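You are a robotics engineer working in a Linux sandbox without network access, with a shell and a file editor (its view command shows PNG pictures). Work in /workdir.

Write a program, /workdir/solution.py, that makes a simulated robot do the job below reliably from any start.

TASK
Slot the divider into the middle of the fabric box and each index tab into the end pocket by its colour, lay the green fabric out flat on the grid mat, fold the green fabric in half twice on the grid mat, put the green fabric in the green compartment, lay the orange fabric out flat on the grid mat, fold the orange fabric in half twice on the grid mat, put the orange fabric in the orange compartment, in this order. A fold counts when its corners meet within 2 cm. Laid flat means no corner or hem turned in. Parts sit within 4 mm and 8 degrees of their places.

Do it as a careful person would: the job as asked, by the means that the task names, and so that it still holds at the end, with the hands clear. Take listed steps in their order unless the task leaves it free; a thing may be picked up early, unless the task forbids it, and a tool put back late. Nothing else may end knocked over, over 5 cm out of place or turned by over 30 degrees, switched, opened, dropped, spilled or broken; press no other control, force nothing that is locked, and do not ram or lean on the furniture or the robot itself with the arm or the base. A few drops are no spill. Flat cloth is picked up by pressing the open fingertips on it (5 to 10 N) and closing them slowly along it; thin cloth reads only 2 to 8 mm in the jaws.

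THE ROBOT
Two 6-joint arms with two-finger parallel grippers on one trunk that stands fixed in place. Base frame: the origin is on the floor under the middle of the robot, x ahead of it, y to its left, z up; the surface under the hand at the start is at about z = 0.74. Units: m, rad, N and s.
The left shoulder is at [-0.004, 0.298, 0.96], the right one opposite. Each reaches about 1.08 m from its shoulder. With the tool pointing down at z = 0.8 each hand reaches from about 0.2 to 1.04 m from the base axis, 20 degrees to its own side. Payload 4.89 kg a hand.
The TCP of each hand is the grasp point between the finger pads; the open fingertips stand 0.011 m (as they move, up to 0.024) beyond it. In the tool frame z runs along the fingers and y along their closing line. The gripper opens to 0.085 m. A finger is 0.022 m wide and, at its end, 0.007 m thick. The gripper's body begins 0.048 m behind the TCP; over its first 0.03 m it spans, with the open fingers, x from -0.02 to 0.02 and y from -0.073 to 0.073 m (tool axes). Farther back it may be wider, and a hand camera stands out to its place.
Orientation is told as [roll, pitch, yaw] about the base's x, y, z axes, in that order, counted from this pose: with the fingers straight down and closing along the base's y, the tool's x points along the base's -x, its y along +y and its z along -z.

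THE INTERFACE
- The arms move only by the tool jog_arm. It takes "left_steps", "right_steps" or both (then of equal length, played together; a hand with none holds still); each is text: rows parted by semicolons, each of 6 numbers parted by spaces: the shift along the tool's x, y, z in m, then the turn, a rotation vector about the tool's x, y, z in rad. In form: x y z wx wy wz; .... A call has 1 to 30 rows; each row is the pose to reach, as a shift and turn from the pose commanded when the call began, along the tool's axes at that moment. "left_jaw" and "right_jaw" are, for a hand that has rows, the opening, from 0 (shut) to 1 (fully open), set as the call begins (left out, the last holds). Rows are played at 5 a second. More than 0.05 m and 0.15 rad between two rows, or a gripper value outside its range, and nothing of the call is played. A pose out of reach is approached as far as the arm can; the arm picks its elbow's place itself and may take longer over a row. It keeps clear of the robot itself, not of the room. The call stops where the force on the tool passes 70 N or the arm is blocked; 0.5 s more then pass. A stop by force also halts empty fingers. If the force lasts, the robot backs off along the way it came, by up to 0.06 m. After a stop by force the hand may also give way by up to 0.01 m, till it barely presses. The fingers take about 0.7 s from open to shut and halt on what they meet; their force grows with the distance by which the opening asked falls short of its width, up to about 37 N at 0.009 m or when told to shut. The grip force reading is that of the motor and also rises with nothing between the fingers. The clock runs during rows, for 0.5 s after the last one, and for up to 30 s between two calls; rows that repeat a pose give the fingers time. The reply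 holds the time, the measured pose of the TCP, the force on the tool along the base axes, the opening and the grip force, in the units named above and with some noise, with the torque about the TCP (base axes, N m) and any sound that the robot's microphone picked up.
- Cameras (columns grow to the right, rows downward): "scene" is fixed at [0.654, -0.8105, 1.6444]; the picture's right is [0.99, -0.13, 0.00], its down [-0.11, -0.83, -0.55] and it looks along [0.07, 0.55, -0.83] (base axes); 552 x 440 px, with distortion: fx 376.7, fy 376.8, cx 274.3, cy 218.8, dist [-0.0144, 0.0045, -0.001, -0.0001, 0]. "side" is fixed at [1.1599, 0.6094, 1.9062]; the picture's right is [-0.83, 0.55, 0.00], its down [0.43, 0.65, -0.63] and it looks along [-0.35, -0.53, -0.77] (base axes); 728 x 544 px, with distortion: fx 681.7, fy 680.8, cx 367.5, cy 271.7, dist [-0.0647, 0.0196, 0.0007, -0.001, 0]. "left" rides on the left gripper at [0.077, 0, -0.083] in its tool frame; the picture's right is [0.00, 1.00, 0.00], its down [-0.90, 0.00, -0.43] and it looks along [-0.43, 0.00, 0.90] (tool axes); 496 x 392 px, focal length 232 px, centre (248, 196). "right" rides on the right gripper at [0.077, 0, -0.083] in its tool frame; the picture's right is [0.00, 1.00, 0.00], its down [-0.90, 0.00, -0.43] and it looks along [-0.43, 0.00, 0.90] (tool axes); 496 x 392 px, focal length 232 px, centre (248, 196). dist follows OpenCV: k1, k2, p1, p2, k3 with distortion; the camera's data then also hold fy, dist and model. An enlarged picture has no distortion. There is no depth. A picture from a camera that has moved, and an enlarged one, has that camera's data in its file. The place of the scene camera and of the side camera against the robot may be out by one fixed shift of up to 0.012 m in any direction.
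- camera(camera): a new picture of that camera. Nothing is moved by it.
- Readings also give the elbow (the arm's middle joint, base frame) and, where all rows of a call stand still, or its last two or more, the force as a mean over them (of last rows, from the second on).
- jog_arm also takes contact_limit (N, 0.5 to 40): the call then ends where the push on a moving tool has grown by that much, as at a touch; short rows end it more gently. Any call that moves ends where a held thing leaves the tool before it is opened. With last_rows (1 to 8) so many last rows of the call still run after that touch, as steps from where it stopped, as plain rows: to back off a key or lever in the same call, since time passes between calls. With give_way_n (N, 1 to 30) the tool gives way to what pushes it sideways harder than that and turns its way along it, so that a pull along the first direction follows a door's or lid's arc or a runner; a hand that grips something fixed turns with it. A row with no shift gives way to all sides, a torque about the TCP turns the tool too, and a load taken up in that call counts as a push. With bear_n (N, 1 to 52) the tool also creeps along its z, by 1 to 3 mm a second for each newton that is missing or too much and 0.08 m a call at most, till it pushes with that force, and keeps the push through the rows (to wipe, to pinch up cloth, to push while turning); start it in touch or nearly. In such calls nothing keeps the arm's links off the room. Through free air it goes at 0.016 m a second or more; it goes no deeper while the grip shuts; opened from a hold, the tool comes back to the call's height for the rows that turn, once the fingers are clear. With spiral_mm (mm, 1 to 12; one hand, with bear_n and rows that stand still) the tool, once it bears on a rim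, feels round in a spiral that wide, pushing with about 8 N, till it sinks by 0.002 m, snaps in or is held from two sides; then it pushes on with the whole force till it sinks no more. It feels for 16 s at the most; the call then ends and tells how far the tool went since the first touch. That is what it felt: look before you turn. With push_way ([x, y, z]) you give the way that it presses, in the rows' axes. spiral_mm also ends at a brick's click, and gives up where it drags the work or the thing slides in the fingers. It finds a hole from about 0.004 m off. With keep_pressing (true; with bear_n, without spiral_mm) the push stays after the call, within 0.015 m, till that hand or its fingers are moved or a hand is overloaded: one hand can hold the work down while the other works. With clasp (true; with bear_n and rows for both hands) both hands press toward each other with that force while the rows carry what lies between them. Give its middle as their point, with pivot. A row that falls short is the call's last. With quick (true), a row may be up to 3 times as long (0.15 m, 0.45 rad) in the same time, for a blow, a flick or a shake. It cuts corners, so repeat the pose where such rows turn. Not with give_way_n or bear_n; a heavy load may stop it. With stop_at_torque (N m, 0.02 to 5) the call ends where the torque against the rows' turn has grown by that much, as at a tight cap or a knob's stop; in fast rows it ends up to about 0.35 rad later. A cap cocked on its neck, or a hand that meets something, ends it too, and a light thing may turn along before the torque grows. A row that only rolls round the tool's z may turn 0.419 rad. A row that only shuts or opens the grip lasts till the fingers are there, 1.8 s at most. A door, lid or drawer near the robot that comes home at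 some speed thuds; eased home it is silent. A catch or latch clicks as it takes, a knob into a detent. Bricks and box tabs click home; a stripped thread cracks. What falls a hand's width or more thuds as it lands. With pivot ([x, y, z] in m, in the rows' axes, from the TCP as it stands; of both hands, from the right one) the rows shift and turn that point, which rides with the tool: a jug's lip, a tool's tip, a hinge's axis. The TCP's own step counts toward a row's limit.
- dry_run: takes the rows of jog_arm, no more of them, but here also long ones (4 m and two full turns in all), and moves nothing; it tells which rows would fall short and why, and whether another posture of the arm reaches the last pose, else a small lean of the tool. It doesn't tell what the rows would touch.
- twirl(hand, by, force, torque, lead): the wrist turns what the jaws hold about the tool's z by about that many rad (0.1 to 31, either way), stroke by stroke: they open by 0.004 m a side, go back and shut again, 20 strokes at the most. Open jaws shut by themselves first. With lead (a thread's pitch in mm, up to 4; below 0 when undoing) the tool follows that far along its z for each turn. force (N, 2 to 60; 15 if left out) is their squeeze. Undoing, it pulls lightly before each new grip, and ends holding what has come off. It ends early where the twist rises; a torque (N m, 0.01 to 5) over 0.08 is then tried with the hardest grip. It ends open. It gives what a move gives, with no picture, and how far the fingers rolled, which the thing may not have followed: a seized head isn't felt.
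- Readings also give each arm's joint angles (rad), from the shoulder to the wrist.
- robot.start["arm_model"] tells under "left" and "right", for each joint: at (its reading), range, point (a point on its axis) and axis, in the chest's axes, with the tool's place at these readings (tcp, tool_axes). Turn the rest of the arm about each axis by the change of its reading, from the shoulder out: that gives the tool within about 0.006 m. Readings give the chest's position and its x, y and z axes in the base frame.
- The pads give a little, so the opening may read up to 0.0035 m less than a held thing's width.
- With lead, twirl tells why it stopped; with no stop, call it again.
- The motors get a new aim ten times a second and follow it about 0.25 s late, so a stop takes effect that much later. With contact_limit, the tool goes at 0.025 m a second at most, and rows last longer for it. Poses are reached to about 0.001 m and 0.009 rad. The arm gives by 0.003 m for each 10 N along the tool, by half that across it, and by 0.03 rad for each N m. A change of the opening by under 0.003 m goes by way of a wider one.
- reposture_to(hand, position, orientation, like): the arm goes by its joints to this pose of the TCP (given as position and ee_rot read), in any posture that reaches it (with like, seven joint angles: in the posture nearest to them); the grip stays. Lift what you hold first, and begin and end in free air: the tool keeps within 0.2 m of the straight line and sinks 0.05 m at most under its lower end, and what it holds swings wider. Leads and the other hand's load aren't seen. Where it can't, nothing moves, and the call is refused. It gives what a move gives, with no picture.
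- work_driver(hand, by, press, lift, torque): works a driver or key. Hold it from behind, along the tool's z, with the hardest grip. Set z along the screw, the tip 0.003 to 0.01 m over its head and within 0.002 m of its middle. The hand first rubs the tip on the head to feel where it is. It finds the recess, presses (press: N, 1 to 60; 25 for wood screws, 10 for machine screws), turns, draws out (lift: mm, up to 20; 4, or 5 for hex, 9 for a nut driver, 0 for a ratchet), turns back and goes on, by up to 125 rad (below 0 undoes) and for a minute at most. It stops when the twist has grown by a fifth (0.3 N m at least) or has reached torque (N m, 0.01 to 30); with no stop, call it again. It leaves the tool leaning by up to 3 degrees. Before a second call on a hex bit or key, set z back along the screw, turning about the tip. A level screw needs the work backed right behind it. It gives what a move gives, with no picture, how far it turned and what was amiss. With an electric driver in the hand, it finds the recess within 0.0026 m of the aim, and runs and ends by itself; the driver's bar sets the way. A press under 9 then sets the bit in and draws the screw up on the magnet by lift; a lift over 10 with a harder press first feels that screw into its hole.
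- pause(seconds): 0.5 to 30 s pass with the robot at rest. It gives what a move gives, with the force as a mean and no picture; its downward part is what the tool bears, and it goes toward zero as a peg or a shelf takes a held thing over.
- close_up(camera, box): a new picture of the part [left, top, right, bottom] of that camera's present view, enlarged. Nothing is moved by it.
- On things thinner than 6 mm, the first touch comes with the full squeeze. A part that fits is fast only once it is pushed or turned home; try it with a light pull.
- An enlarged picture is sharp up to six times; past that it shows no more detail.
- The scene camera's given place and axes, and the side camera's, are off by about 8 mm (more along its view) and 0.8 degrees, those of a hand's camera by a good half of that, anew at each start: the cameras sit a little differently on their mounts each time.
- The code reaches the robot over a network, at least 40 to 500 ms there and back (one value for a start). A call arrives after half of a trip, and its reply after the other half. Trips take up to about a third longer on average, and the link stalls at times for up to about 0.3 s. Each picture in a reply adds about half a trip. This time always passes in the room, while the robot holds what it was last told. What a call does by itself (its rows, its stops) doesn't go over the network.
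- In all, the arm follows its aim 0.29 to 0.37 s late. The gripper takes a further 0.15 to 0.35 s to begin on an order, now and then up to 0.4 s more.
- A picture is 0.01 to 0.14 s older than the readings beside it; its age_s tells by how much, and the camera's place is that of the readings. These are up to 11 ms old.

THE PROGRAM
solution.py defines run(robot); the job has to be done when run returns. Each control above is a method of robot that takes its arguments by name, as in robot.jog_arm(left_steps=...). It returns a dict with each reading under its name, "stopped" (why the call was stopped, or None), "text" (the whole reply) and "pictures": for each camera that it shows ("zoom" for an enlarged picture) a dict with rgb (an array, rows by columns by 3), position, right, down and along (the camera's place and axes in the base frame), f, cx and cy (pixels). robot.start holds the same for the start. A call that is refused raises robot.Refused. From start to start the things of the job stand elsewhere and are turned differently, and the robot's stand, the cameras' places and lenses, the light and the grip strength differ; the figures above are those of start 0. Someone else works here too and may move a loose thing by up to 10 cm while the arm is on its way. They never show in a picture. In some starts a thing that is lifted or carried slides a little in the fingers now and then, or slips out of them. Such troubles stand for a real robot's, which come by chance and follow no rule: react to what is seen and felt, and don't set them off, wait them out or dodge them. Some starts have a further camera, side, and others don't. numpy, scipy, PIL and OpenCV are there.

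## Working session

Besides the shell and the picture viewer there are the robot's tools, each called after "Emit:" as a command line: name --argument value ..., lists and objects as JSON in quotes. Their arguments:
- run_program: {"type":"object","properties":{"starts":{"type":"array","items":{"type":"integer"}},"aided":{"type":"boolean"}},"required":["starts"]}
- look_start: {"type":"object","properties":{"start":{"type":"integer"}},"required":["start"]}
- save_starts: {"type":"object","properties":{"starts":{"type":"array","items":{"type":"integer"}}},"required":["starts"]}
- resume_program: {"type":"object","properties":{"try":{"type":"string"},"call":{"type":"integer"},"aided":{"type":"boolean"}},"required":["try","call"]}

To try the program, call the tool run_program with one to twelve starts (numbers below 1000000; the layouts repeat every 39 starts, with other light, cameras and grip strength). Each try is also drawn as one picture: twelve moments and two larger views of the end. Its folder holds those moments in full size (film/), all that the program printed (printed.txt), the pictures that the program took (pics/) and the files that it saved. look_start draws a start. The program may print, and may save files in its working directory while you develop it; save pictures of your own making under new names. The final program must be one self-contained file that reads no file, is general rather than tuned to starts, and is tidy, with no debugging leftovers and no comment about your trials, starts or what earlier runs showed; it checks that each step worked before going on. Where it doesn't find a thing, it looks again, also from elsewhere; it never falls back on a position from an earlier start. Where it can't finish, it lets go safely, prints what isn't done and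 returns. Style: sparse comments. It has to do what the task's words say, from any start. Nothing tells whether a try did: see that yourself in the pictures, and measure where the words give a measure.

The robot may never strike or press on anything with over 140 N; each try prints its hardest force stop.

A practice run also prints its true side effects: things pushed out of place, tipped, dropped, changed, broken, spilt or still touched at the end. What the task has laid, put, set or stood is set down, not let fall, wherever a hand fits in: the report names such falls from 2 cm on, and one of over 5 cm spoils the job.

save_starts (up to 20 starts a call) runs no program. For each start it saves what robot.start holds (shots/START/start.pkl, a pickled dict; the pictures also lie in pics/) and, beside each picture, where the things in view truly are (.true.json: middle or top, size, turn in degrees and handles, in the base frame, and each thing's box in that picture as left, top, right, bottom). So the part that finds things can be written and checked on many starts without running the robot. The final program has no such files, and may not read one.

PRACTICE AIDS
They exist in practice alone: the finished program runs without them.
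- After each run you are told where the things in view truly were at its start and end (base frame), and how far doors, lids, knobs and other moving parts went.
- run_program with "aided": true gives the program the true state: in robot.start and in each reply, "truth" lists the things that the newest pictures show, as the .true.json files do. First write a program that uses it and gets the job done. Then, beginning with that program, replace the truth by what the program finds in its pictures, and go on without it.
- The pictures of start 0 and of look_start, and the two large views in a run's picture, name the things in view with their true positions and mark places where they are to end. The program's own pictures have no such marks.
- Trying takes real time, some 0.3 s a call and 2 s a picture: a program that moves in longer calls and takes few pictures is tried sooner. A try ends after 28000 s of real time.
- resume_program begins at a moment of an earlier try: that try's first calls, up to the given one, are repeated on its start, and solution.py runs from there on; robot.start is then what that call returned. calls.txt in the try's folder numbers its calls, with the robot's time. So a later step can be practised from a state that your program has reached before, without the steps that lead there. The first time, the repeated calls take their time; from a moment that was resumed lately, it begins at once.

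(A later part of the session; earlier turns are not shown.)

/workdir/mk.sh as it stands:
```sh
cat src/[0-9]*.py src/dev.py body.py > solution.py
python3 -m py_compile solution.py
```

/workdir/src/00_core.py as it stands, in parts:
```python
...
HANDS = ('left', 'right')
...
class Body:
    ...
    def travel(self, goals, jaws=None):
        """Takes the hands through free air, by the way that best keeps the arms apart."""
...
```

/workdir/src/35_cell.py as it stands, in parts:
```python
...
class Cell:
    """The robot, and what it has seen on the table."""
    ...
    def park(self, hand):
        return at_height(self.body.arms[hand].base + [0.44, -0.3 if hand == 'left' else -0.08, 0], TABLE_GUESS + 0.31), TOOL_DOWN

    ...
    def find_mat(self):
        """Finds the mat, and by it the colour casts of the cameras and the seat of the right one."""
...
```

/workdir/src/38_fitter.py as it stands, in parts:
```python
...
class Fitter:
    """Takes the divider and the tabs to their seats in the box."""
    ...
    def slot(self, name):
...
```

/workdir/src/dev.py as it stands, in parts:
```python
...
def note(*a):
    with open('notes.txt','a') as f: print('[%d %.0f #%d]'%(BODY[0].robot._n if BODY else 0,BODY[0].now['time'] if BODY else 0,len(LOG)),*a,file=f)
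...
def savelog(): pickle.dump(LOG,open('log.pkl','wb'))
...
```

```bash
cd /workdir && cat src/20_solids.py src/dev.py
```

```text
# ---------------------------------------------------------------- seeing the box, the divider and the tabs

MATERIALS = ['wood', 'green', 'orange', 'brown']


def likeness(view, material):
    """A picture that is near 1 on a material and falls off on what usually lies round it."""
    if material not in view.known:
        red, blue, bright = view.tones()
        light = np.log((bright + 1) / WHITE)
        view.known[material] = np.clip({
            'wood': lambda: -blue / 0.3,
            'green': lambda: np.minimum(-red, -blue) / 0.3,
            'orange': lambda: (np.minimum(red, -1.2 * blue) + 0.15 * light - 0.1) / 0.3,
            'brown': lambda: np.minimum(1.6 * red + 0.7 * blue - 0.08 * light, -1.2 * blue) / 0.35,
        }[material](), 0, 1.5)
    return view.known[material]


class Shape:
    """A thing made of blocks; each is a material, two opposite corners and how far its top is drawn in along x."""

    def __init__(self, blocks, spacing):
        self.materials = np.array([MATERIALS.index(block[0]) for block in blocks])
        self.bounds = np.array([np.sort(block[1:3], axis=0) for block in blocks])
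        self.low, self.high = self.bounds[:, 0].min(0), self.bounds[:, 1].max(0)
        self.middle = (self.low + self.high) / 2
        self.corners, normals, edges = [], [], []
        for (material, _, _, taper), (low, high) in zip(blocks, self.bounds):
            corners = np.array(list(itertools.product(*zip(low, high))))
            corners[1::2, 0] += taper * np.array([1, 1, -1, -1])
            slope = taper / (high[2] - low[2])
            normals.append([[-1, 0, slope], [1, 0, slope], [0, -1, 0], [0, 1, 0], [0, 0, -1], [0, 0, 1]])
            self.corners.append(corners)
            for start, end in ((corners[i], corners[i + k]) for i in range(8) for k in (1, 2, 4) if not i & k):
                length, along = norm(end - start), unit(end - start)
                inset = min(length / 2, 0.005)
                for s in np.linspace(inset, length - inset, 1 + int((length - 2 * inset) / spacing)):
                    edges.append(np.r_[start + s * along, along, MATERIALS.index(material)])
        self.normals, edges = np.array(normals), np.array(edges)
        self.offsets = np.einsum('bfk,bck->bfc', self.normals, self.corners).max(2)
        self.corners = np.vstack(self.corners)
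        self.points, self.tangents, self.kinds = edges[:, :3], edges[:, 3:6], edges[:, 6].astype(int)

    def cast(self, origin, rays):
        """How far each ray goes till it meets the thing, and the material that it meets."""
        slopes = (rays @ self.normals.reshape(-1, 3).T).reshape((-1,) + self.offsets.shape) + 1e-12
        depths = (self.offsets - self.normals @ origin) / slopes
        enter, leave = np.where(slopes < 0, depths, 0.0).max(2), np.where(slopes > 0, depths, np.inf).min(2)
        enter[enter >= leave] = np.inf
        return enter.min(1), self.materials[enter.argmin(1)]

    def distance(self, points):
        beyond = np.maximum(self.bounds[:, 0] - points[:, None], points[:, None] - self.bounds[:, 1])
        return np.linalg.norm(np.maximum(beyond, 0), axis=2).min(1)


def box_shape():
    blocks = [('wood', (-0.174, -0.09, 0.0), (0.174, 0.09, 0.0055), 0)]
    for k, colour in ((-1, 'green'), (1, 'orange')):
        blocks += [(colour, (0.0102 * k, -0.0827, 0.0), (0.167 * k, 0.0827, 0.0062), 0),
                   ('wood', (0.168 * k, -0.09, 0.0), (0.174 * k, 0.09, 0.05), 0),
                   ('wood', (-0.174, 0.084 * k, 0.0), (0.174, 0.09 * k, 0.05), 0),
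                   ('wood', (0.174 * k, -0.03, 0.019), (0.1835 * k, 0.03, 0.043), 0),
                   ('wood', (-0.008, 0.076 * k, 0.0), (0.008, 0.084 * k, 0.048), 0)]
    return Shape(blocks, 0.005)


BOX = box_shape()
PARTS = {'brown': Shape([('brown', (-0.082, -0.003, 0.0), (0.082, 0.003, 0.044), 0),
                         ('brown', (-0.035, -0.003, 0.044), (0.035, 0.003, 0.066), 0.01)], 0.003),
         **{colour: Shape([(colour, (-0.025, -0.002, 0.0), (0.025, 0.002, 0.056), 0)], 0.002) for colour in ('green', 'orange')}}
RACKS = {name: Shape([('wood', (-shape.high[0] - 0.018, -0.022, -0.006), (shape.high[0] + 0.018, 0.022, 0.016), 0)], 1.0) for name, shape in PARTS.items()}


def hand_shape(opening):
    blocks = [('wood', (-0.038, -0.045, -0.3), (0.038, 0.045, -0.055), 0)]
    for k in (1, -1):
        blocks += [('wood', (-0.012, k * (opening / 2 + 0.0005), -0.02), (0.012, k * (opening / 2 + 0.014), 0.024), 0),
                   ('wood', (-0.02, k * max(opening / 2 - 0.005, 0.004), -0.09), (0.02, k * (0.05 + 0.3 * opening), -0.014), 0)]
    return Shape(blocks, 1.0)


def seen_at(view, pixels, scene):
    """The depth and the material at each pixel for a list of (shape, frame); the material is -1 where none of them is."""
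    rays = view.rays(pixels)
    depths, materials = np.array([shape.cast(frame.local(view.p), rays @ frame.R) for shape, frame in scene]).transpose(1, 0, 2)
    nearest = depths.argmin(0), np.arange(len(rays))
    return depths[nearest], np.where(np.isfinite(depths[nearest]), materials[nearest], -1).astype(int)


def borders(view, shape, frame, others):
    """The edge points of a thing at which its material ends in a view, and the way into the material."""
    points, tangents = frame.place(shape.points), shape.tangents @ frame.R.T
    index = np.flatnonzero(view.inside(view.project(points), 4) & ((points - view.p) @ view.R[:, 2] > 0.03))
    across = np.cross(points[index] - view.p, tangents[index])
    across /= np.linalg.norm(across, axis=1, keepdims=True) + 1e-9
    reach = np.linalg.norm(points[index] - view.p, axis=1)
    (near, first), (far, second) = (seen_at(view, view.project(points[index] + k * across), [(shape, frame)] + others) for k in (2e-4, -2e-4))
    kinds = shape.kinds[index]
    keep = (np.minimum(near, far) > reach - 0.003) & ((first == kinds) != (second == kinds))
    return index[keep], (across * np.where(first == kinds, 1, -1)[:, None])[keep]


def fit(views, shape, frame, spread, reaches, others=()):
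    """Moves a thing till its edges meet those in the views; also gives the share of them that then do.

    The spread tells how far off it may be: sideways, in height, in tilt and in heading."""
    spread, x = np.repeat(spread, [2, 1, 2, 1]), np.zeros(6)
    pivot = Frame.flat(frame.place(shape.middle), 0.0)
    placed = lambda x: pivot.nudged(x).holding(pivot.relative(frame))

    def misses(x):
        now = placed(x)
        return np.concatenate([((view.project(now.place(points)) - found) * normals).sum(1) / scale for view, scale, points, found, normals in edges])

    for reach in list(reaches) + [0.0]:
        now, edges, sought = placed(x), [], 0
        for view in views:
            index, inward = borders(view, shape, now, list(others))
            for kind in np.unique(shape.kinds[index]):
                own = shape.kinds[index] == kind
                points, tangents = shape.points[index[own]], shape.tangents[index[own]] @ now.R.T
                scale, image = view.scale(now.place(points.mean(0))), np.sqrt(view.rgb / view.white, dtype=np.float32)
                if reach:
                    image = np.dstack([np.tanh(1.5 * likeness(view, MATERIALS[kind])), image])
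                found, normals, steep = find_edges(view, image, now.place(points), tangents, max(reach, 0.0005) * scale, inward[own] if reach else None)
                keep, sought = steep > (0.003 if reach else 0.08), sought + own.sum()
                edges.append((view, scale + 1000, points[keep], found[keep], normals[keep]))
        if sum(len(edge[2]) for edge in edges) < 12:
            return frame, 0.0
        for _ in range(5):
            miss = misses(x)
            weights = 0.3 / np.hypot(miss, max(reach / 5, 0.0002))
            slopes = np.column_stack([(misses(x + 0.01 * step) - miss) * 100 * weights for step in np.diag(spread)])
            x = x - spread * np.linalg.solve(slopes.T @ slopes + np.eye(6), slopes.T @ (miss * weights) + x / spread)
        if reach:
            share = (np.abs(misses(x)) < 0.0004).sum() / sought
    return placed(x), share


def spot_box(views, table):
    """The box's likeliest frames, from the green and orange floors that lie side by side."""
    chart, found = Chart(np.array([0.8, 0.0, table + 0.015]), (0.55, 0.9), 0.004), []
    for view in views:
        masks = (morph(chart.draw(view, likeness(view, colour)) > 0.7, cv2.MORPH_CLOSE, 2) for colour in ('green', 'orange'))
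        for green, orange in itertools.product(*(blobs(morph(mask, cv2.MORPH_OPEN, 6), 300)[:3] for mask in masks)):
            a, b = chart.points[green].mean(0), chart.points[orange].mean(0)
            if abs(norm(b - a) - 0.177) < 0.04:
                found.append((min(green.sum(), orange.sum()), Frame.flat(at_height((a + b) / 2, table), bearing(b - a))))
    return [frame for _, frame in sorted(found, key=lambda option: -option[0])[:3]]


def spot_part(views, name, centre, half):
    """The likeliest frames of a part, standing or lying, by how well its outline covers its colour."""
    shape, found = PARTS[name], []
    images = [cv2.GaussianBlur(np.minimum(likeness(view, name), 1), (0, 0), 0.001 * view.scale(centre)) for view in views]
    grid = np.array(list(itertools.product(*[np.linspace(a - 0.006, b + 0.006, n) for a, b, n in zip(shape.low, shape.high, (int(120 * shape.high[0]) + 5, 1, 8))])))
    grid[:, 1] = 0.0
    gap = shape.distance(grid)
    for stance, height in ((0.0, 0.004), (0.0, 0.03), (np.pi / 2, 0.003)):
        shown = grid[:, 2] > (-1 if stance else 0.018)
        inside, ring = shown & (gap == 0), shown & (gap > 0.003) & (gap < 0.012)
        points, worth = grid[inside | ring], (inside / inside.sum() - ring / ring.sum())[inside | ring]
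        anchor = grid[inside].mean(0)
        chart = Chart(centre + (height + (0 if stance else anchor[2])) * UP, (half, half), 0.004)
        cover = np.mean([chart.draw(view, image) for view, image in zip(views, images)], axis=0)
        cover[morph(cover > 0.45, cv2.MORPH_OPEN, 13)] = 0
        places = chart.points[cover > 0.45][np.argsort(-cover[cover > 0.45])[:1500]]
        options = []
        for yaw in np.arange(0, 2 * np.pi if stance and name == 'brown' else np.pi, np.pi / 16) if len(places) else ():
            R = turn(yaw * UP) @ turn([stance, 0, 0])
            facing = [np.abs((places - view.p) @ R[:, 1]) / np.linalg.norm(places - view.p, axis=1) + 0.1 for view in views]
            scores = [sample(image, view.project(places[:, None] + (points - anchor) @ R.T), 0) @ worth for view, image in zip(views, images)]
            scores = np.average(scores, axis=0, weights=facing)
            options.append((scores.max(), Frame(places[scores.argmax()] - R @ anchor, R)))
        found += [option for i, option in enumerate(options) if option[0] >= max(options[i - 1][0], options[(i + 1) % len(options)][0], 0.3)]
    return [frame for _, frame in sorted(found, key=lambda option: -option[0])[:4]]


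def settled(shape, frame):
    """The frame set exactly upright or flat, if it nearly is."""
    for axis in frame.R.T[1:]:
        if abs(axis[2]) > 0.995:
            R = turn(np.cross(axis, UP * np.sign(axis[2]))) @ frame.R
            return Frame(frame.place(shape.middle) - R @ shape.middle, R)
    return frame

import os, pickle, time, sys, traceback
START=int(os.getcwd().split('start')[-1].split('_')[0]) if 'start' in os.getcwd() else 0
np.set_printoptions(precision=4,suppress=True,linewidth=200)
LOG=[]; T0=time.time(); BODY=[]
def note(*a):
    with open('notes.txt','a') as f: print('[%d %.0f #%d]'%(BODY[0].robot._n if BODY else 0,BODY[0].now['time'] if BODY else 0,len(LOG)),*a,file=f)
_init=Body.__init__
def init(s,r): _init(s,r); BODY[:]=[s]
Body.__init__=init
_look=Eyes.look
def look(self,camera,points=None,margin=0.02,tag=''):
    v=_look(self,camera,points,margin); d=dict(v.__dict__); d['known']={}; f=sys._getframe(1)
    while f.f_code.co_name in('view_of','<listcomp>','look_down'): f=f.f_back
    LOG.append(dict(tag=tag or f.f_code.co_name,cam=camera,view=d,colour=getattr(f.f_locals.get('self'),'colour',None),name=f.f_locals.get('name'),pic=dict(rgb=v.rgb),read={k:x for k,x in self.body.now.items() if k not in('pictures','text')}))
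    v.index=len(LOG)-1
    return v
Eyes.look=look
_fit=fit
def fit(views,shape,frame,spread,reaches,others=()):
    r=_fit(views,shape,frame,spread,reaches,others); nm=lambda s:([k for k in PARTS if PARTS[k] is s]+['box']*(s is BOX)+[s.bounds])[0]
    if views and hasattr(views[-1],'index'): LOG[views[-1].index].setdefault('fits',[]).append(dict(views=[(v.index,v.p,v.R) for v in views],shape=nm(shape),guess=frame.pose,spread=spread,reaches=reaches,others=[(nm(s),f.pose) for s,f in others],got=r[0].pose,share=r[1]))
    return r
def savelog(): pickle.dump(LOG,open('log.pkl','wb'))
def thing(tr,name):
    for t in tr or []:
        if t['name']==name: return t
def mark(x,key='grips'):
    for e in LOG[::-1]:
        if e['tag']=='survey': e[key]=x; break
_play=Body.play
def play(self,paths,jaws=None,**o):
    r=_play(self,paths,jaws,**o)
    for h,pa in paths.items():
        p,R=self.pose(h); dp=norm(p-pa[-1][0]); dr=norm(rotvec(R.T@pa[-1][1]))
        if 'contact_limit' not in o and (r or ((dp>0.008 or dr>0.04) and 'bear_n' not in o)): note('OFF',h,'%.4f %.3f'%(dp,dr),r)
    return r
Body.play=play
```

```bash
cd /workdir && cat src/35_cell.py src/38_fitter.py
```

```text
# ---------------------------------------------------------------- the table

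class Cell:
    """The robot, and what it has seen on the table."""

    def __init__(self, robot):
        self.body = Body(robot)
        self.eyes = Eyes(self.body)
        self.chance = np.random.default_rng(0)
        self.mat = self.box = self.brink = None
        self.parts, self.racks = {}, {}

    def park(self, hand):
        return at_height(self.body.arms[hand].base + [0.44, -0.3 if hand == 'left' else -0.08, 0], TABLE_GUESS + 0.31), TOOL_DOWN

    def viewpoint(self, hand, target, swing, tilt, distance, roll=0.0):
        """The pose from which a hand's camera looks outward and down at a target."""
        ahead = turn(swing * UP) @ self.body.arms[hand].outward(target)
        return self.eyes.aimed(hand, target, ahead * np.sin(tilt) - UP * np.cos(tilt), distance, turn(roll * UP) @ np.cross(UP, ahead))

    def view_of(self, target, swing, tilt, distance, roll=0.0, size=None):
        """A picture of a target by the right hand, from as near the given direction as it can get."""
        for less, more in ((1.0, 0.0), (0.7, 0.1), (0.4, 0.2), (0.0, 0.3)):
            poses = {'right': self.viewpoint('right', target, swing * less, tilt + more, distance, roll * less), 'left': self.park('left')}
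            if self.body.room(poses) > 0.03:
                self.body.travel(poses, dict.fromkeys(HANDS, FULL_OPEN))
                return self.eyes.look('right', size and [target], size)
        raise Trouble('a place is out of sight')

    def touch(self, point):
        """The height of the table at a point, by feel."""
        body, (p, R) = self.body, (at_height(point, TABLE_GUESS + FINGERTIP), leaning(np.cross(UP, self.body.arms['right'].outward(point))))
        body.travel({'right': (p + 0.07 * UP, R)}, {'right': 0.02})
        body.move('right', p + 0.012 * UP, R, 0.12)
        for _ in range(4):
            body.stay(['right'], 7, bear_n=6)
            if body.force('right')[2] > 4:
                height = body.pose('right')[0][2] - FINGERTIP + 0.0003 * body.force('right')[2]
                body.move('right', p + 0.07 * UP, R)
                return height
        raise Trouble('the table was not felt')

    def find_mat(self):
        """Finds the mat, and by it the colour casts of the cameras and the seat of the right one."""
        eyes, mat = self.eyes, spot_mat(self.eyes.first.values())
        for y in (0.0, -0.3, 0.2, None):
            if mat:
                break
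            if y is None:
                raise Trouble('the mat was not found')
            mat = spot_mat([self.view_of(np.array([0.7, y, TABLE_GUESS]), 0.0, 0.3, 0.5)] + [eyes.look(camera) for camera in eyes.fixed])
        table = self.touch(mat.p)
        note('table %.4f' % table)
        views = [self.view_of(mat.p, 0.0, 0.09, 0.42)]
        mat = spot_mat(views) or mat
        mat.p[2] = table
        eyes.white['right'] = views[0].white = table_white(views[0], mat)
        eyes.white['left'] = table_white(eyes.look('left'), mat)
        if any(eyes.white[hand] is None for hand in HANDS):
            raise Trouble('the table round the mat was not seen')
        views += [self.view_of(mat.p, *way) for way in ((1.05, 0.26, 0.33, -2.45), (-1.2, 0.26, 0.36, 2.6), (0.0, 0.44, 0.34, 2.6))]
        self.mat, eyes.seats['right'] = calibrate(views, mat)
        self.brink = table_edge(views, self.mat)
        note('mat', self.mat.p, np.degrees(bearing(self.mat.R[:, 0])), eyes.seats['right'], self.brink, eyes.white)

    def overview(self, attempt=0):
        """Two wide views of the table; further attempts look farther round the mat."""
        u, v = ((0.06, -0.03), (0.1, -0.25), (0.08, 0.2), (-0.1, -0.1))[attempt % 4]
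        return [self.view_of(self.mat.place([u, v, 0]), swing, 0.5, 0.5) for swing in (0.6, -0.6)]

    def scene(self, but=None, hands=False):
        """The solid things, each as a shape and a frame."""
        things = [(BOX, self.box)] if self.box and but != 'box' else []
        things += [(PARTS[name], frame) for name, frame in self.parts.items() if name != but]
        things += [(RACKS[name], frame) for name, frame in self.racks.items()]
        return things + [(hand_shape(self.body.width(hand)), Frame(*self.body.pose(hand))) for hand in HANDS if hands]

    def spot_box(self, views):
        """Looks for the box in these views, first where it last was; what is in it moves along."""
        for frame in ([self.box] if self.box else []) + spot_box(views, self.mat.p[2]):
            frame, share = fit(views, BOX, frame, (0.02, 0.001, 0.003, 0.05), (0.02, 0.01, 0.005, 0.0025, 0.0015), self.scene('box'))
            note('box', frame.p, np.degrees(bearing(frame.R[:, 0])).round(1), '%.2f' % share)
            if share > 0.4:
                self.move_box(frame)
                return True
        return False

    def move_box(self, frame):
        for name, part in self.parts.items():
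            if self.box and (np.abs(self.box.local(part.p)) < BOX.high + 0.002).all():
                self.parts[name] = frame.holding(self.box.relative(part))
        self.box = frame

    def find_box(self, views=()):
        if not self.spot_box(views) and not any(self.spot_box(self.overview(attempt)) for attempt in (2, 0, 1)):
            raise Trouble('the box was not found')

    def find_heap(self, colour):
        """Roughly where a fabric lies."""
        chart = Chart(self.mat.p + 0.01 * UP, (0.4, 0.65), 0.004, bearing(self.mat.R[:, 0]))
        for attempt in (1, 0, 3):
            for view in self.overview(attempt):
                mask = (chart.draw(view, dyed(view, colour)) > 0.4) & self.free(chart.points)
                for blob in blobs(morph(morph(mask, cv2.MORPH_CLOSE, 3), cv2.MORPH_OPEN, 4), 250):
                    if 0.2 < mask[blob].mean() < 0.97:
                        return chart.points[blob].mean(0)
        raise Trouble('the %s fabric was not found' % colour)

    def free(self, points):
        """Where a fabric may lie: on the mat's side of the box, and off the rack."""
        free = self.box.local(points)[..., 1] * np.sign(self.box.local(self.mat.p)[1]) > BOX.high[1] + 0.003
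        for name, frame in self.racks.items():
            free &= (np.abs(frame.local(points)[..., :2]) > RACKS[name].high[:2]).any(-1)
        return free

    def clear(self, p, R, opening=0.034, but=None):
        """Whether a hand at this pose keeps off the solid things, and with all but its fingers off the table."""
        fingers = [[0, k * (opening / 2 + out), z, r] for k in (1, -1) for out, z, r in ((0.012, -0.03, 0.018), (0.002, -0.006, 0.011), (0.002, 0.009, 0.011))]
        balls = np.vstack([Arm.HAND[1:], [0, 0, -0.15, 0.05], fingers])
        centres, radii = p + balls[:, :3] @ R.T, balls[:, 3]
        if (centres[:-6, 2] - radii[:-6]).min() < self.mat.p[2] + 0.004:
            return False
        return all((shape.distance(frame.local(centres)) > radii + 0.002).all() for shape, frame in self.scene(but))


# ---------------------------------------------------------------- fitting the divider and the tabs

NAMES = {'brown': 'divider', 'green': 'green index tab', 'orange': 'orange index tab'}
SEATS = {'brown': (0.0, 0.0, 0.006), 'green': (-0.1775, 0.0, 0.022), 'orange': (0.1775, 0.0, 0.022)}
RIM = 0.05
Hold = collections.namedtuple('Hold', 'frame width flat')


def hold(fingers, closing, tip, width, flat=False):
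    """The tool's frame in a part's frame, with the fingertips at a point; 'flat' is for a part that lies."""
    R = tool_frame(fingers, closing)
    return Hold(Frame(tip - np.interp(width, [0.02, 0.036, 0.052], [FINGERTIP, 0.0235, 0.021]) * R[:, 2], R), width, flat)


def holds(name):
    """The holds in which a part can be slotted in, the most upright first."""
    width, thick, top = PARTS[name].high * [2, 2, 1]
    leans = [(np.sin(lean), np.cos(lean)) for lean in np.radians(np.arange(0, 51, 5))]
    by_faces = [hold([k * s, 0, -c], [0, side, 0], [0.012 * k * s, 0, top - 0.021 + 0.011 * s], thick)
                for s, c in leans[:8] for k in ((1, -1) if s else (1,)) for side in (1, -1)]
    if name == 'brown':
        return by_faces
    by_edges = [hold([0, s, -c], [-1, 0, 0], [0, min(0.012 * s, 0.004), top - 0.018 + 0.011 * s], width) for s, c in leans]
    return by_edges + by_faces + [hold([0, 1, -1], [-1, 0, 0], [0, -0.0058, top - 0.017], width, True)]


HOLDS = {name: holds(name) for name in PARTS}
ACROSS = [hold([0, 1, 0], [0, 0, side], [0.058 * k, 0.003, 0.022], 0.044, True) for k in (1, -1) for side in (1, -1)]


def alike(name, frame):
    """The frames in which a part looks the same."""
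    frames = [frame] if name == 'brown' else [frame, frame.nudged([0, 0, PARTS[name].high[2], np.pi, 0, 0])]
    return [Frame(frame.p, R) for frame in frames for R in (frame.R, flipped(frame.R))]


class Fitter:
    """Takes the divider and the tabs to their seats in the box."""

    def __init__(self, cell):
        self.cell, self.body, self.eyes = cell, cell.body, cell.eyes
        self.racked, self.drawn = set(PARTS), 0.0
        self.held = None

    def tool(self, hand):
        return Frame(*self.body.pose(hand))

    def seats(self, name):
        return alike(name, self.cell.box.holding(Frame.flat(SEATS[name], np.pi / 2)))[:2]

    def is_seated(self, name):
        middle = PARTS[name].middle
        return any(norm(seat.place(middle) - frame.place(middle)) < 0.005 and norm(rotvec(seat.R.T @ frame.R)) < 0.14
                   for seat in self.seats(name) for frame in alike(name, self.cell.parts[name]))

    def refit(self, views, name, frame, spread):
        """A resting part's frame, and how sure that is."""
        others = self.cell.scene(name, hands=len(views) == 1) + [(RACKS[name], frame)] * int(frame.R[2, 2] > 0.9)
        frame, share = fit(views, PARTS[name], frame, spread, (0.008, 0.004, 0.002, 0.001), others)
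        return settled(PARTS[name], frame), share

    def record(self, name, frame):
        self.cell.parts[name] = frame
        if name in self.racked:
            self.cell.racks[name] = frame

    def inspect(self, name, near):
        """Looks at a place from two sides; notes the part, and its neighbours in the rack, if it is there."""
        near = at_height(near, self.cell.mat.p[2])
        views = [self.cell.view_of(near + 0.025 * UP, swing, 0.75, 0.3, size=0.13) for swing in (0.6, -0.6)]
        found = set()
        for part in [name] + sorted(self.racked - {name}) * (name in self.racked):
            fits = [self.refit(views, part, frame, (0.008, 0.006, 0.1, 0.15)) for frame in spot_part(views, part, near, 0.16)]
            frame, share = max(fits, key=lambda option: option[1], default=(None, 0.0))
            note('inspect', part, [round(s, 2) for _, s in fits], frame and (frame.place(PARTS[part].middle), np.degrees(bearing(frame.R[:, 0])).round(1), frame.R[2].round(2)))
            if share > 0.55:
                self.record(part, frame)
                found.add(part)
        return name in found

    def locate(self, name, views=()):
        cell, tried = self.cell, []
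        if name in cell.parts and self.inspect(name, cell.parts.pop(name).p):
            return
        for attempt in range(4):
            views = views if views and not attempt else cell.overview(attempt)
            for frame in spot_part(views, name, cell.mat.p, 0.5)[:3]:
                near = frame.place(PARTS[name].middle)
                if all(norm(near - place) > 0.07 for place in tried):
                    tried.append(near)
                    if self.inspect(name, near):
                        return
        raise Trouble('the %s was not found' % NAMES[name])

    def reaches(self, hand, tool, rise, spare=0.004):
        arm = self.body.arms[hand]
        return all(arm.solve(tool.p + spare * arm.outward(tool.p) + z * UP, tool.R) is not None for z in (0.0, rise))

    def ways_to_take(self, hand, name, options, rise=0.025):
        for way, start in itertools.product(options, alike(name, self.cell.parts[name])):
            tool, lies = start.holding(way.frame), abs(start.R[2, 1]) > 0.7
            if way.flat == lies and tool.R[2, 2] < -0.5 and self.reaches(hand, tool, rise) and self.cell.clear(*tool.pose, way.width + 0.022, name):
                yield start, way

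    def seat_for(self, hand, name, grip, like):
        """Of a part's two seats, the one in reach that takes the least turning; None if neither is in reach."""
        for seat in sorted(self.seats(name), key=lambda seat: -seat.R[:, 0] @ like.R[:, 0]):
            if self.reaches(hand, seat.holding(grip), RIM + 0.004 - SEATS[name][2]):
                return seat
        return None

    def take(self, hand, name, start, way):
        """Looks once more from close by, then grips the part; gives the tool's frame in the part's."""
        body, tool = self.body, start.holding(way.frame)
        above = tool.p - 0.045 * tool.R[:, 2] + 0.025 * UP
        above = body.in_reach(hand, at_height(above, max(above[2], self.cell.mat.p[2] + 0.115)), tool.R)
        body.travel({hand: above, other(hand): self.cell.park(other(hand))}, {hand: way.width + 0.022})
        seen, share = self.refit([self.eyes.look(hand, start.place(PARTS[name].corners), 0.03)], name, start, (0.004, 0.0005, 0.005, 0.03))
        note('last look', name, (1000 * start.local(seen.p)).round(1), '%.2f' % share)
        if share < 0.4:
            raise Trouble('the %s is no longer where it was' % NAMES[name])
        tool = seen.holding(way.frame)
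        if way.flat:
            tool.p[2] += 0.002
        body.move(hand, tool.p - 0.032 * tool.R[:, 2], tool.R, 0.12)
        if body.move(hand, *tool.pose, 0.025, contact_limit=8):
            body.move(hand, *above, 0.1)
            raise Trouble('something is in the way of the fingers at the %s' % NAMES[name])
        body.settle(hand, *tool.pose)
        self.held = hand, name, way.width
        pressing = {'bear_n': 3} if way.flat else {}
        if way.flat:
            body.stay([hand], 4, **pressing)
        body.stay([hand], 5, 0.0, **pressing)
        note('gripped', body.width(hand), body.force(hand), np.degrees(np.arccos(-tool.R[2, 2])).round())
        self.check_hold()
        return seen.relative(self.tool(hand))

    def check_hold(self):
        hand, name, width = self.held
        if not max(width - 0.007, 0.001) < self.body.width(hand) < width + 0.004:
            raise Trouble('the %s is not in the fingers' % NAMES[name])

    def carry(self, route, speed=0.15):
        stopped = self.body.sweep({self.held[0]: route}, speed)
        self.cell.parts[self.held[1]] = Frame(self.tool(self.held[0]).p, np.eye(3))
        self.check_hold()
        if stopped:
            raise Trouble(stopped)

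    def lift(self):
        """Draws the part straight up, then over its neighbours."""
        hand, name, _ = self.held
        p, R = self.body.pose(hand)
        self.racked.discard(name)
        self.carry([(p + 0.022 * UP, R)], 0.06)
        self.carry([self.body.in_reach(hand, p + 0.08 * UP, R)])

    def release(self):
        (hand, _, width), self.held = self.held, None
        self.body.stay([hand], 5, max(width, self.body.width(hand)) + 0.016)
        p, R = self.body.pose(hand)
        self.body.sweep({hand: [(p - 0.03 * R[:, 2], R), self.body.in_reach(hand, p - 0.045 * R[:, 2] + 0.03 * UP, R)]}, 0.12)

    def set_down(self):
        """Lowers whatever is still held onto the mat and opens the fingers."""
        if self.held:
            body, (hand, name, _) = self.body, self.held
            p, R = body.pose(hand)
            if name not in self.racked and body.width(hand) > 0.001:
                over = self.cell.mat.place([0, 0.05, 0.11])
                body.move(hand, *body.in_reach(hand, at_height(p, max(p[2], over[2] + 0.04)), R))
                body.travel({hand: (over, R), other(hand): self.cell.park(other(hand))})
                body.move(hand, over - 0.1 * UP, R, 0.025, contact_limit=4)
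                self.cell.parts[name] = Frame(over, R)
            self.release()

    def watch_from(self, hand, pose, target):
        """Where the free hand's camera sees the target crosswise to the view of the hand that holds it."""
        watcher, options = other(hand), []
        sight = level(target - Frame(*pose).holding(self.eyes.mounts[hand]).p)
        for swing, tilt in itertools.product(np.arange(-1.8, 1.9, 0.2), (0.9, 1.05)):
            view = self.cell.viewpoint(watcher, target, swing, tilt, 0.33)
            if self.body.room({hand: pose, watcher: view}) > 0.05:
                across = abs(np.cross(level(view[1][:, 2]), sight)[2])
                options.append((min(across, 0.85) - 0.05 * abs(swing) - 0.1 * tilt, view))
        if not options:
            raise Trouble('the box is out of sight')
        return max(options, key=lambda option: option[0])[1]

    def gauge(self, hand, name, guess):
        """A part's frame against the box, from both hands' cameras; None if the box is no longer there."""
        cell, shape, views = self.cell, PARTS[name], []
        around = np.vstack([guess.place(shape.corners), self.seats(name)[0].place(shape.corners)])
        others = cell.scene(name, hands=True)[1:]
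        for camera in (hand, other(hand)):
            view = self.eyes.look(camera, around, 0.03 if name == 'brown' else 0.07)
            box, share = fit([view], BOX, cell.box, (0.004, 0.002, 0.006, 0.012), (0.008, 0.004, 0.002, 0.001), others + [(shape, guess)])
            note('register', camera, (1000 * cell.box.local(box.p)).round(1), '%.2f' % share)
            if share < 0.35:
                return None
            if camera == hand:
                cell.move_box(box)
            view.move_to(cell.box.holding(box.relative(view)))
            views.append(view)
        for reach in (0.006, 0.02):
            frame, share = fit(views, shape, guess, (reach, reach, 10 * reach, 0.03), (reach, 0.6 * reach, 0.002, 0.001), others + [(BOX, cell.box)])
            note('gauge', (1000 * guess.local(frame.p)).round(1), np.degrees(rotvec(guess.R.T @ frame.R)).round(1), (1000 * cell.box.local(frame.p)).round(1), '%.2f' % share)
            if share > 0.5:
                return frame
        raise Trouble('the %s is not where it was expected' % NAMES[name])

    def hover(self, hand, name, grip):
        """Carries the part across the mat to just over its seat, with the other hand watching."""
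        body, here = self.body, self.tool(hand)
        seat = self.seat_for(hand, name, grip, here.holding(grip.inverse()))
        if seat is None:
            raise Trouble('the seat of the %s is out of reach' % NAMES[name])
        over = raised(seat.holding(grip).pose, RIM - SEATS[name][2])
        body.travel({other(hand): self.watch_from(hand, over, seat.p + 0.04 * UP)})
        p, R = raised(over, 0.045)
        self.carry([body.in_reach(hand, p, R), body.in_reach(hand, p - 0.027 * UP, R)])

    def lower(self, hand, tool, height):
        """Lowers the part from a height over its seat till it meets something; gives the height that is left."""
        for limit, last, step in ((4, height - 0.018, 0.002), (9, 0.0005, 0.003)):
            start = self.body.pose(hand)[0][2] - tool.p[2]
            heights = np.linspace(start, last, 2 + int(abs(start - last) / step))[1:]
            stopped = self.body.play({hand: [raised(tool.pose, z) for z in heights]}, contact_limit=limit)
            left = self.body.pose(hand)[0][2] - tool.p[2]
            note('lower', (1000 * (self.body.pose(hand)[0] - tool.p) @ self.cell.box.R).round(1), self.body.force(hand), stopped and stopped[:60])
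            self.check_hold()
            if stopped and left > height - 0.016:
                break
        return left

    def insert(self, hand, name, grip):
        body, cell, height = self.body, self.cell, RIM + 0.003 - SEATS[name][2]
        self.hover(hand, name, grip)
        for attempt in range(5):
            part = self.gauge(hand, name, self.tool(hand).holding(grip.inverse()))
            self.check_hold()
            if part is None:
                if not cell.spot_box([self.eyes.look(other(hand))]):
                    raise Trouble('the box is no longer where it was')
                self.carry([body.in_reach(hand, *raised(body.pose(hand), 0.04))])
                self.hover(hand, name, grip)
                continue
            grip = part.relative(self.tool(hand))
            seat = max(self.seats(name), key=lambda seat: seat.R[:, 0] @ part.R[:, 0])
            aside = np.sign(SEATS[name][0]) * 0.0005 + cell.chance.uniform(-0.001, 0.001) * min(attempt, 1)
            tool = Frame(seat.p + aside * cell.box.R[:, 0], seat.R).holding(grip)
            if not self.reaches(hand, tool, height, -0.004):
                raise Trouble('the seat of the %s is out of reach' % NAMES[name])
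            body.settle(hand, *raised(tool.pose, height))
            if self.lower(hand, tool, height) < 0.012:
                self.release()
                cell.parts[name] = seat
                cell.parts[name] = self.gauge(hand, name, seat) or Frame(tool.p, seat.R)
                return
            self.carry([raised(body.pose(hand), height + 0.004 - body.pose(hand)[0][2] + tool.p[2])], 0.06)
        raise Trouble('the %s does not go into its seat' % NAMES[name])

    def meeting(self, name, way):
        """A frame over the mat in which the left hand can take the part from the right, and its hold."""
        for yaw, tilt, k, second in itertools.product((0.0, 0.3, -0.3), (0.8, 0.6, 1.0), (1, -1), HOLDS[name][:2]):
            up, back = (turn(yaw * UP) @ turn([angle, 0, 0]) @ UP for angle in (-tilt, np.pi / 2 - tilt))
            frame = Frame(self.cell.mat.place([-0.05, 0.05 + 0.04 * k, 0.12]), np.column_stack([np.cross(up, back), -back, up]))
            poses = {'right': frame.holding(way.frame).pose, 'left': frame.holding(second.frame).pose}
            if self.body.room(poses) > -0.004 and self.seat_for('left', name, second.frame, frame):
                return frame, second
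        return None

    def hand_over(self, name, grip, frame, way):
        body, tool = self.body, frame.holding(way.frame)
        body.travel({'right': frame.holding(grip).pose, 'left': (tool.p - 0.08 * tool.R[:, 2], tool.R)}, {'left': 0.03})
        body.settle('right', *frame.holding(grip).pose)
        self.check_hold()
        seen, share = fit([self.eyes.look('left', frame.place(PARTS[name].corners), 0.03)], PARTS[name], frame, (0.004, 0.004, 0.03, 0.03),
                          (0.008, 0.004, 0.002), self.cell.scene(name, hands=True)[-2:])
        note('meeting', (1000 * frame.local(seen.p)).round(1), '%.2f' % share)
        tool = (seen if share > 0.4 else frame).holding(way.frame)
        body.move('left', tool.p - 0.035 * tool.R[:, 2], tool.R, 0.1)
        blocked = body.move('left', *tool.pose, 0.025, contact_limit=5)
        if not blocked:
            body.stay(['left'], 5, 0.0)
        note('handed', blocked, body.width('left'), body.force('left'))
        if blocked or abs(body.width('left') - way.width) > 0.004:
            body.move('left', tool.p - 0.08 * tool.R[:, 2], tool.R, 0.05, 0.03)
            raise Trouble('the left hand missed the %s' % NAMES[name])
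        self.release()
        self.held = 'left', name, way.width
        body.travel({'right': self.cell.park('right')})
        self.carry([body.in_reach('left', self.cell.mat.place([0, 0.1, 0.15]), self.seat_for('left', name, way.frame, frame).holding(way.frame).R)])
        return way.frame

    def draw_rack(self):
        """Slides the rack nearer by one of its parts, no more than brings them all into reach."""
        cell = self.cell
        middle = np.mean([cell.parts[name].p for name in self.racked], axis=0)
        out = self.body.arms['right'].outward(middle)
        for shift, swing in itertools.product(np.arange(0.012, 0.041 - self.drawn, 0.007), (0.0, 0.12, -0.12, 0.24, -0.24)):
            move = Frame.flat(middle - shift * out, swing).holding(Frame.flat(-middle, 0.0))
            if all(any(self.reaches('right', move.holding(start).holding(way.frame), 0.025, 0.011) and self.seat_for('right', name, way.frame, start)
                       for way in HOLDS[name] if not way.flat for start in alike(name, cell.parts[name])[:2]) for name in self.racked):
                for name in sorted(self.racked, reverse=True)[::-1]:
                    for start, way in self.ways_to_take('right', name, HOLDS[name], 0.0):
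                        note('draw', name, shift, swing)
                        self.take('right', name, start, way)
                        self.drawn += shift + 0.2 * abs(swing)
                        self.body.move('right', *move.holding(self.tool('right')).pose, 0.02, contact_limit=12)
                        self.release()
                        return
        raise Trouble('the rack is out of reach')

    def attempt(self, name):
        for start, way in self.ways_to_take('right', name, HOLDS[name]):
            if self.seat_for('right', name, way.frame, start):
                grip = self.take('right', name, start, way)
                self.lift()
                return self.insert('right', name, grip)
        for start, way in self.ways_to_take('right', name, ACROSS if name == 'brown' else ()):
            if self.meeting(name, way):
                grip = self.take('right', name, start, way)
                self.lift()
                return self.insert('left', name, self.hand_over(name, grip, *self.meeting(name, way)))
        if name not in self.racked:
            raise Trouble('the %s cannot be gripped where it is' % NAMES[name])
        return self.draw_rack()

    def slot(self, name):
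        cell, last = self.cell, None
        for attempt in range(7):
            if cell.box is None or isinstance(last, Trouble):
                views = cell.overview()
                cell.find_box(views)
                self.locate(name, views)
            elif attempt or name not in cell.parts:
                self.locate(name)
            try:
                last = self.is_seated(name) or self.attempt(name)
            except Trouble as trouble:
                note('TROUBLE', trouble)
                last = trouble
                self.set_down()
            if last in (None, True) and self.is_seated(name):
                return
        raise last or Trouble('the %s does not sit in its seat' % NAMES[name])
```

```bash
cd /workdir && cat > body.py <<'EOF'


def run(robot):
    try:
        cell = Cell(robot)
        cell.find_mat()
        f = Fitter(cell)
        for name in ('brown', 'green', 'orange'):
            note('=== slot', name)
            f.slot(name)
        cell.body.travel({h: cell.park(h) for h in HANDS})
        note('DONE')
    except Exception:
        note(traceback.format_exc())
    savelog()
EOF
sh mk.sh; cat src/30_cloth.py
```

```text
# ---------------------------------------------------------------- seeing the fabrics

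SIDE = 0.245
DEPTH = 0.032
MARGIN = 0.02
EDGE = 0.011


def dyed(view, colour):
    red, blue, bright = view.tones()
    if colour == 'green':
        return (red < -0.13) & (blue < -0.06) & (bright > 12)
    return (red > 0.22) & (blue < -0.08) & (blue > -1.55 * red) & (bright > 12)


def cloth_mask(view, colour, near, allowed=True):
    """The fabric's pixels: its dyed squares or stripes, and the pale threads among them."""
    mm = view.scale(near) / 1000
    core = morph(dyed(view, colour) & allowed, cv2.MORPH_OPEN, 0.6 * mm)
    fringe = morph(core, cv2.MORPH_DILATE, 5.5 * mm)
    bluish = view.tones()[1] > 0.11
    around = [cv2.GaussianBlur((m & ~fringe).astype(np.float32), (0, 0), 4 * mm) for m in (bluish, ~bluish)]
    mask = morph(core, cv2.MORPH_CLOSE, 6 * mm) | (fringe & (around[0] > 4 * around[1]))
    return morph(mask & ~bluish, cv2.MORPH_CLOSE, 1.2 * mm)


def fit_line(points):
    """A point on the line through most of the points, and its direction in their order."""
    x, y, px, py = cv2.fitLine(points[:, :2].astype(np.float32) * 1000, cv2.DIST_HUBER, 1.0, 0.01, 0.01).ravel()
    along = np.array([x, y, 0.0])
    return np.array([px / 1000, py / 1000, points[0, 2]]), along * np.sign(along @ (points[-1] - points[0]))


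def crossing(first, second):
    (p, a), (q, b) = first, second
    return p + a * np.cross(q - p, b)[2] / np.cross(a, b)[2]


class Corner:
    """Where two hems meet, or would meet if the tip were not turned in."""

    def __init__(self, tip, inward, index, missing=0.0, merit=0.0):
        self.tip, self.inward, self.index, self.missing, self.merit = tip, inward, index, missing, merit

    def side(self, sense):
        """The direction of the hem that leaves the corner in this sense round the outline."""
        return turn(-sense * np.pi / 4 * UP) @ self.inward


Spot = collections.namedtuple('Spot', 'point closing bulk index merit corner')
Flaw = collections.namedtuple('Flaw', 'size foot outward astride')


class Cloth:
    """A fabric as it lies in one picture: its outline, hems and corners."""

    def __init__(self, view, colour, near, half=0.27, free=None):
        self.chart = chart = Chart(near, (half, half), 0.001)
        mask = chart.draw(view, cloth_mask(view, colour, near)) > 0.5
        patches = blobs(mask if free is None else mask & free(chart.points), 400)
        if not patches:
            raise Trouble('the %s fabric is not in view' % colour)
        self.mask = ndimage.binary_fill_holes(patches[0])
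        self.area = self.mask.sum() * chart.step ** 2
        self.middle = chart.points[self.mask].mean(0)
        edge = outline(self.mask)[::-1]
        run = np.r_[0, np.cumsum(np.linalg.norm(np.diff(edge, axis=0), axis=1))]
        edge = np.column_stack([np.interp(np.arange(run[-1]), run, c) for c in edge.T])
        self.edge = chart.place(ndimage.gaussian_filter1d(edge, 1.0, axis=0, mode='wrap'))
        self.seen = view.inside(view.project(self.edge), 3) & (np.abs(self.edge - near).max(1) < half - 0.004)
        self.read_weave(view)
        self.corners = self.find_corners()

    def read_weave(self, view):
        """Marks the stretches of the outline that run with the pattern, as hems do and most folds do not."""
        ink = self.chart.draw(view, np.log(view.rgb[..., 2] + 4.0))
        self.ink = ink = cv2.GaussianBlur(ink, (0, 0), 1.0) - cv2.GaussianBlur(ink, (0, 0), 6.0)
        slope = (cv2.Sobel(ink, -1, 1, 0) + 1j * cv2.Sobel(ink, -1, 0, 1)) * morph(self.mask, cv2.MORPH_ERODE, 3)
        weave = np.abs(slope) ** 2 * np.exp(4j * np.angle(slope))
        cells = self.chart.cell(self.edge)
        local = sum(k * sample(cv2.GaussianBlur(part, (0, 0), 6), cells) for k, part in ((1, weave.real), (1j, weave.imag)))
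        along = np.roll(self.edge, -7, 0) - np.roll(self.edge, 7, 0)
        slant = np.abs(wrap(np.arctan2(along[:, 1], along[:, 0]) - np.angle(local) / 4, np.pi / 2))
        self.hem = (slant < 0.25) & self.seen
        self.grain = np.angle(weave.sum()) / 4

    def evenness(self, tip, first, second):
        """How much of the pattern inside a corner is explained by threads along its two hems."""
        steps = np.arange(0.0, 0.032, 0.001)
        patch = sample(self.ink, self.chart.cell(tip + steps[:, None, None] * first + steps[:, None] * second))
        return float((patch.mean(0).var() + patch.mean(1).var()) / (patch.var() + 1e-6))

    def stretch(self, first, last):
        return np.arange(first, last) % len(self.edge)

    def find_corners(self):
        along = np.roll(self.edge, -8, 0) - np.roll(self.edge, 8, 0)
        before, after = np.roll(along, 22, 0), np.roll(along, -22, 0)
        self.bend = bend = np.arctan2(np.cross(before, after)[:, 2], (before * after).sum(1))
        found = []
        for i in np.flatnonzero((bend > 0.7) & self.seen)[::3]:
            for gap, length in ((4, 24), (6, 44), (16, 40), (28, 40)):
                sides = self.stretch(i - gap - length, i - gap), self.stretch(i + gap, i + gap + length)
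                hem = min(self.hem[side].mean() for side in sides)
                if hem < 0.6:
                    continue
                lines = [fit_line(self.edge[side]) for side in sides]
                if np.cross(lines[0][1], lines[1][1])[2] < 0.92:
                    continue
                tip, inward = crossing(*lines), unit(lines[1][1] - lines[0][1])
                ragged = max(np.abs(np.cross(self.edge[side] - p, a)[:, 2]).mean() for side, (p, a) in zip(sides, lines))
                missing = max(((self.edge[self.stretch(i - gap, i + gap)] - tip) @ inward).min(), 0.0)
                even = self.evenness(tip + inward * (0.01 + missing), -lines[0][1], lines[1][1])
                merit = hem * np.sqrt(even) * min(1.0, 0.6 + length / 100) - 150 * ragged - 10 * missing
                found.append(Corner(tip, inward, i, missing, merit))
        corners = []
        for corner in sorted(found, key=lambda c: -c.merit):
            if corner.merit > 0.1 and all(norm(corner.tip - c.tip) > 0.04 for c in corners):
                corners.append(corner)
        return corners

    def spot(self, index):
        """A point of the outline, with the directions along it and into the cloth."""
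        point, along = fit_line(self.edge[self.stretch(index - 14, index + 15)])
        return point, along, np.cross(UP, along)

    def add_relief(self, views, mat):
        """Measures how high the fabric stands over the mat."""
        low, high = self.edge.min(0), self.edge.max(0)
        self.map = Chart(at_height((low + high) / 2, mat.p[2]), (high - low)[:2] / 2 + 0.03, 0.0012)
        height, cost = relief(views, self.map, np.arange(-0.006, 0.0301, 0.0012))
        cloth = sample(morph(self.mask, cv2.MORPH_DILATE, 12), self.chart.cell(self.map.points), 0)
        bare = ~cloth & (np.abs(mat.local(self.map.points)[..., :2]) < MAT / 2 - 0.008).all(-1) & (np.abs(height) < 0.004)
        terms = (self.map.points - self.middle) * [1, 1, 0] + UP
        if bare.sum() > 2000:
            known = terms[bare][::20]
            plane = least_squares(lambda x: np.r_[known @ x - height[bare][::20], 0.3 * x[:2]], np.zeros(3), loss='cauchy', f_scale=0.0004).x
            height -= terms @ plane
        self.height = np.where(cost < 0.3, height, 0.03)

    def under(self, point, closing):
        """The share of the fingertips that would be on the cloth at a pinch, and how high the cloth is there."""
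        patch = point + np.linspace(-0.024, 0.024, 13)[:, None, None] * closing + np.linspace(-0.012, 0.012, 7)[:, None] * np.cross(UP, closing)
        on = sample(self.mask, self.chart.cell(patch), 0)
        heights = sample(self.height, self.map.cell(patch))[on]
        return min(on[:2].mean(), on[-2:].mean()), np.median(heights) if on.any() else 0.0

    def spots(self):
        """Places to pinch; the best take a single layer at a true corner, the next best at a hem or a pointed tip."""
        found = []
        for corner, sense in itertools.product(self.corners, (1, -1)):
            point = corner.tip + corner.side(sense) * (MARGIN + 1.4 * corner.missing) + corner.side(-sense) * DEPTH
            found.append((0.7, Spot(point, corner.side(-sense), corner.inward, corner.index, 0.5 + 0.5 * corner.merit, True)))
        sharpness = np.linalg.norm(np.roll(self.edge, 35, 0) + np.roll(self.edge, -35, 0) - 2 * self.edge, axis=1) / 0.07
        for i in np.flatnonzero((sharpness > 0.72) & (sharpness == ndimage.maximum_filter1d(sharpness, 60, mode='wrap')) & self.seen):
            inward = unit(self.edge[self.stretch(i - 35, i + 36)].mean(0) - self.edge[i])
            if sample(self.mask, self.chart.cell(self.edge[i] + 0.02 * inward[None]), 0)[0]:
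                found.append((0.2, Spot(self.edge[i] + 0.028 * inward, inward, inward, i, 0.7, True)))
                found.append((0.0, Spot(self.edge[i] + 0.018 * inward, np.cross(UP, inward), inward, i, 0.65, True)))
        for i in range(0, len(self.edge), 12):
            point, along, inward = self.spot(i)
            near = self.stretch(i - 20, i + 21)
            straight = np.abs((self.edge[near] - point) @ inward).max() < 0.004
            merit = 0.25 + 0.35 * self.hem[near].mean() * straight
            if self.seen[near].all():
                found.append((0.7, Spot(point + DEPTH * inward, inward, inward, i, merit, False)))
                if straight:
                    found.append((0.7, Spot(point + EDGE * inward, along, inward, i, merit - 0.1, False)))
        spots = []
        for least, spot in found:
            cover, height = self.under(spot.point, spot.closing)
            if cover >= least:
                spots.append(spot._replace(merit=spot.merit * np.interp(height, [0.003, 0.005, 0.009, 0.02], [1, 0.85, 0.55, 0.25])))
        return spots

    def share_hem(self, first, second):
        """Whether one straight hem runs between two spots."""
        count = len(self.edge)
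        start, end = min((first.index, second.index), (second.index, first.index), key=lambda ends: (ends[1] - ends[0]) % count)
        length = (end - start) % count
        return 60 < length < 1100 * norm(self.edge[end] - self.edge[start]) and self.hem[self.stretch(start, start + length)].mean() > 0.55

    def quad(self):
        """The corners of the four straight sides that fit the outline, and how far it strays from them."""
        points = cv2.boxPoints(cv2.minAreaRect(self.edge[:, :2].astype(np.float32)))
        points = np.column_stack([points, np.full(4, self.edge[0, 2])])
        lines = []
        for a, b in zip(points, np.roll(points, -1, 0)):
            off = np.abs(np.cross(self.edge - a, unit(b - a))[:, 2])
            share = (self.edge - a) @ (b - a) / norm(b - a) ** 2
            side = self.edge[(off < 0.035) & (np.abs(share - 0.5) < 0.4)]
            lines.append(fit_line(side if len(side) > 20 else np.array([a, b])))
        points = np.array([crossing(a, b) for a, b in zip(lines, lines[1:] + lines[:1])])
        stray = np.min([np.abs(np.cross(self.edge - p, along)[:, 2]) for p, along in lines], axis=0).max()
        return points, max(stray, np.linalg.norm(self.edge[:, None] - points, axis=2).min(0).max() - 0.003)

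    def peak(self):
        """How high the cloth stands at the most, specks aside."""
        inside = sample(morph(self.mask, cv2.MORPH_ERODE, 4), self.chart.cell(self.map.points), 0)
        return np.percentile(self.height[inside], 99.5)

    def flaws(self):
        """Ridges and turned-in places near the rim, worst first, each with its inner foot and the way out."""
        corners, found = self.quad()[0], []
        depths, middle = np.arange(0.0, 0.13, 0.002), corners.mean(0)
        for a, b in zip(corners, np.roll(corners, -1, 0)):
            along, out = unit(b - a), np.cross(unit(b - a), UP)
            stations = [(a + along * s, out * np.sign(out @ (a - middle))) for s in np.linspace(0.02, norm(b - a) - 0.02, 7)]
            for k, (point, outward) in enumerate([(a, unit(a - middle))] + stations):
                strip = point - depths[:, None, None] * outward + np.linspace(-0.008, 0.008, 5)[:, None] * np.cross(UP, outward)
                on = sample(self.mask, self.chart.cell(strip), 0)
                heights = (sample(self.height, self.map.cell(strip)) * on).mean(1)
                gap = int(on[:, 2].argmax())
                top = int(heights[:38].argmax())
                first = min(max(top + 4, 2 * gap + 2), 45)
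                rough = np.array([heights[i:i + 8].max() for i in range(first, 52)])
                foot = first + int((np.maximum(rough, 0.004) + 0.0001 * np.arange(len(rough))).argmin())
                size = (heights[top] - 1.5 * max(rough[foot - first] - 0.003, 0)) * (1.0 if k in (1, 7) else 0.8)
                size += (0.7 if k else 1.0) * max(depths[gap] - 0.003, 0)
                rims = [i for i in range(gap + 1, top - 5) if heights[i:i + 4].max() < 0.0045 and on[i:i + 4].all() and foot - i < 28 and heights[top] > 0.006]
                if on[foot:foot + 8].all():
                    found.append(Flaw(size, point - depths[foot] * outward, outward, depths[foot - rims[-1] - 4] if rims else 0.0))
        return sorted(found, key=lambda flaw: -flaw.size)

    def is_square(self):
        short, long, stray = self.misfit(SIDE, SIDE)
        return self.area > 0.046 and short < 0.065 and long < 0.03 and stray < 0.05

    def misfit(self, length, width):
        """How much the shortest side lacks and the longest has in excess, against a rectangle, and how ragged they are."""
        points, stray = self.quad()
        sides = np.linalg.norm(points - np.roll(points, 1, 0), axis=1)
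        excess = sides - np.tile([length, width] if sides[::2].sum() > sides[1::2].sum() else [width, length], 2)
        return -excess.min(), excess.max(), stray

    def is_flat(self):
        short, long, stray = self.misfit(SIDE, SIDE)
        return self.seen.all() and short < 0.012 and long < 0.018 and stray < 0.008 and self.peak() < 0.012

    def is_folded(self, length, width):
        short, long, stray = self.misfit(length, width)
        return self.seen.all() and short < 0.02 and long < 0.012 and stray < 0.012
```

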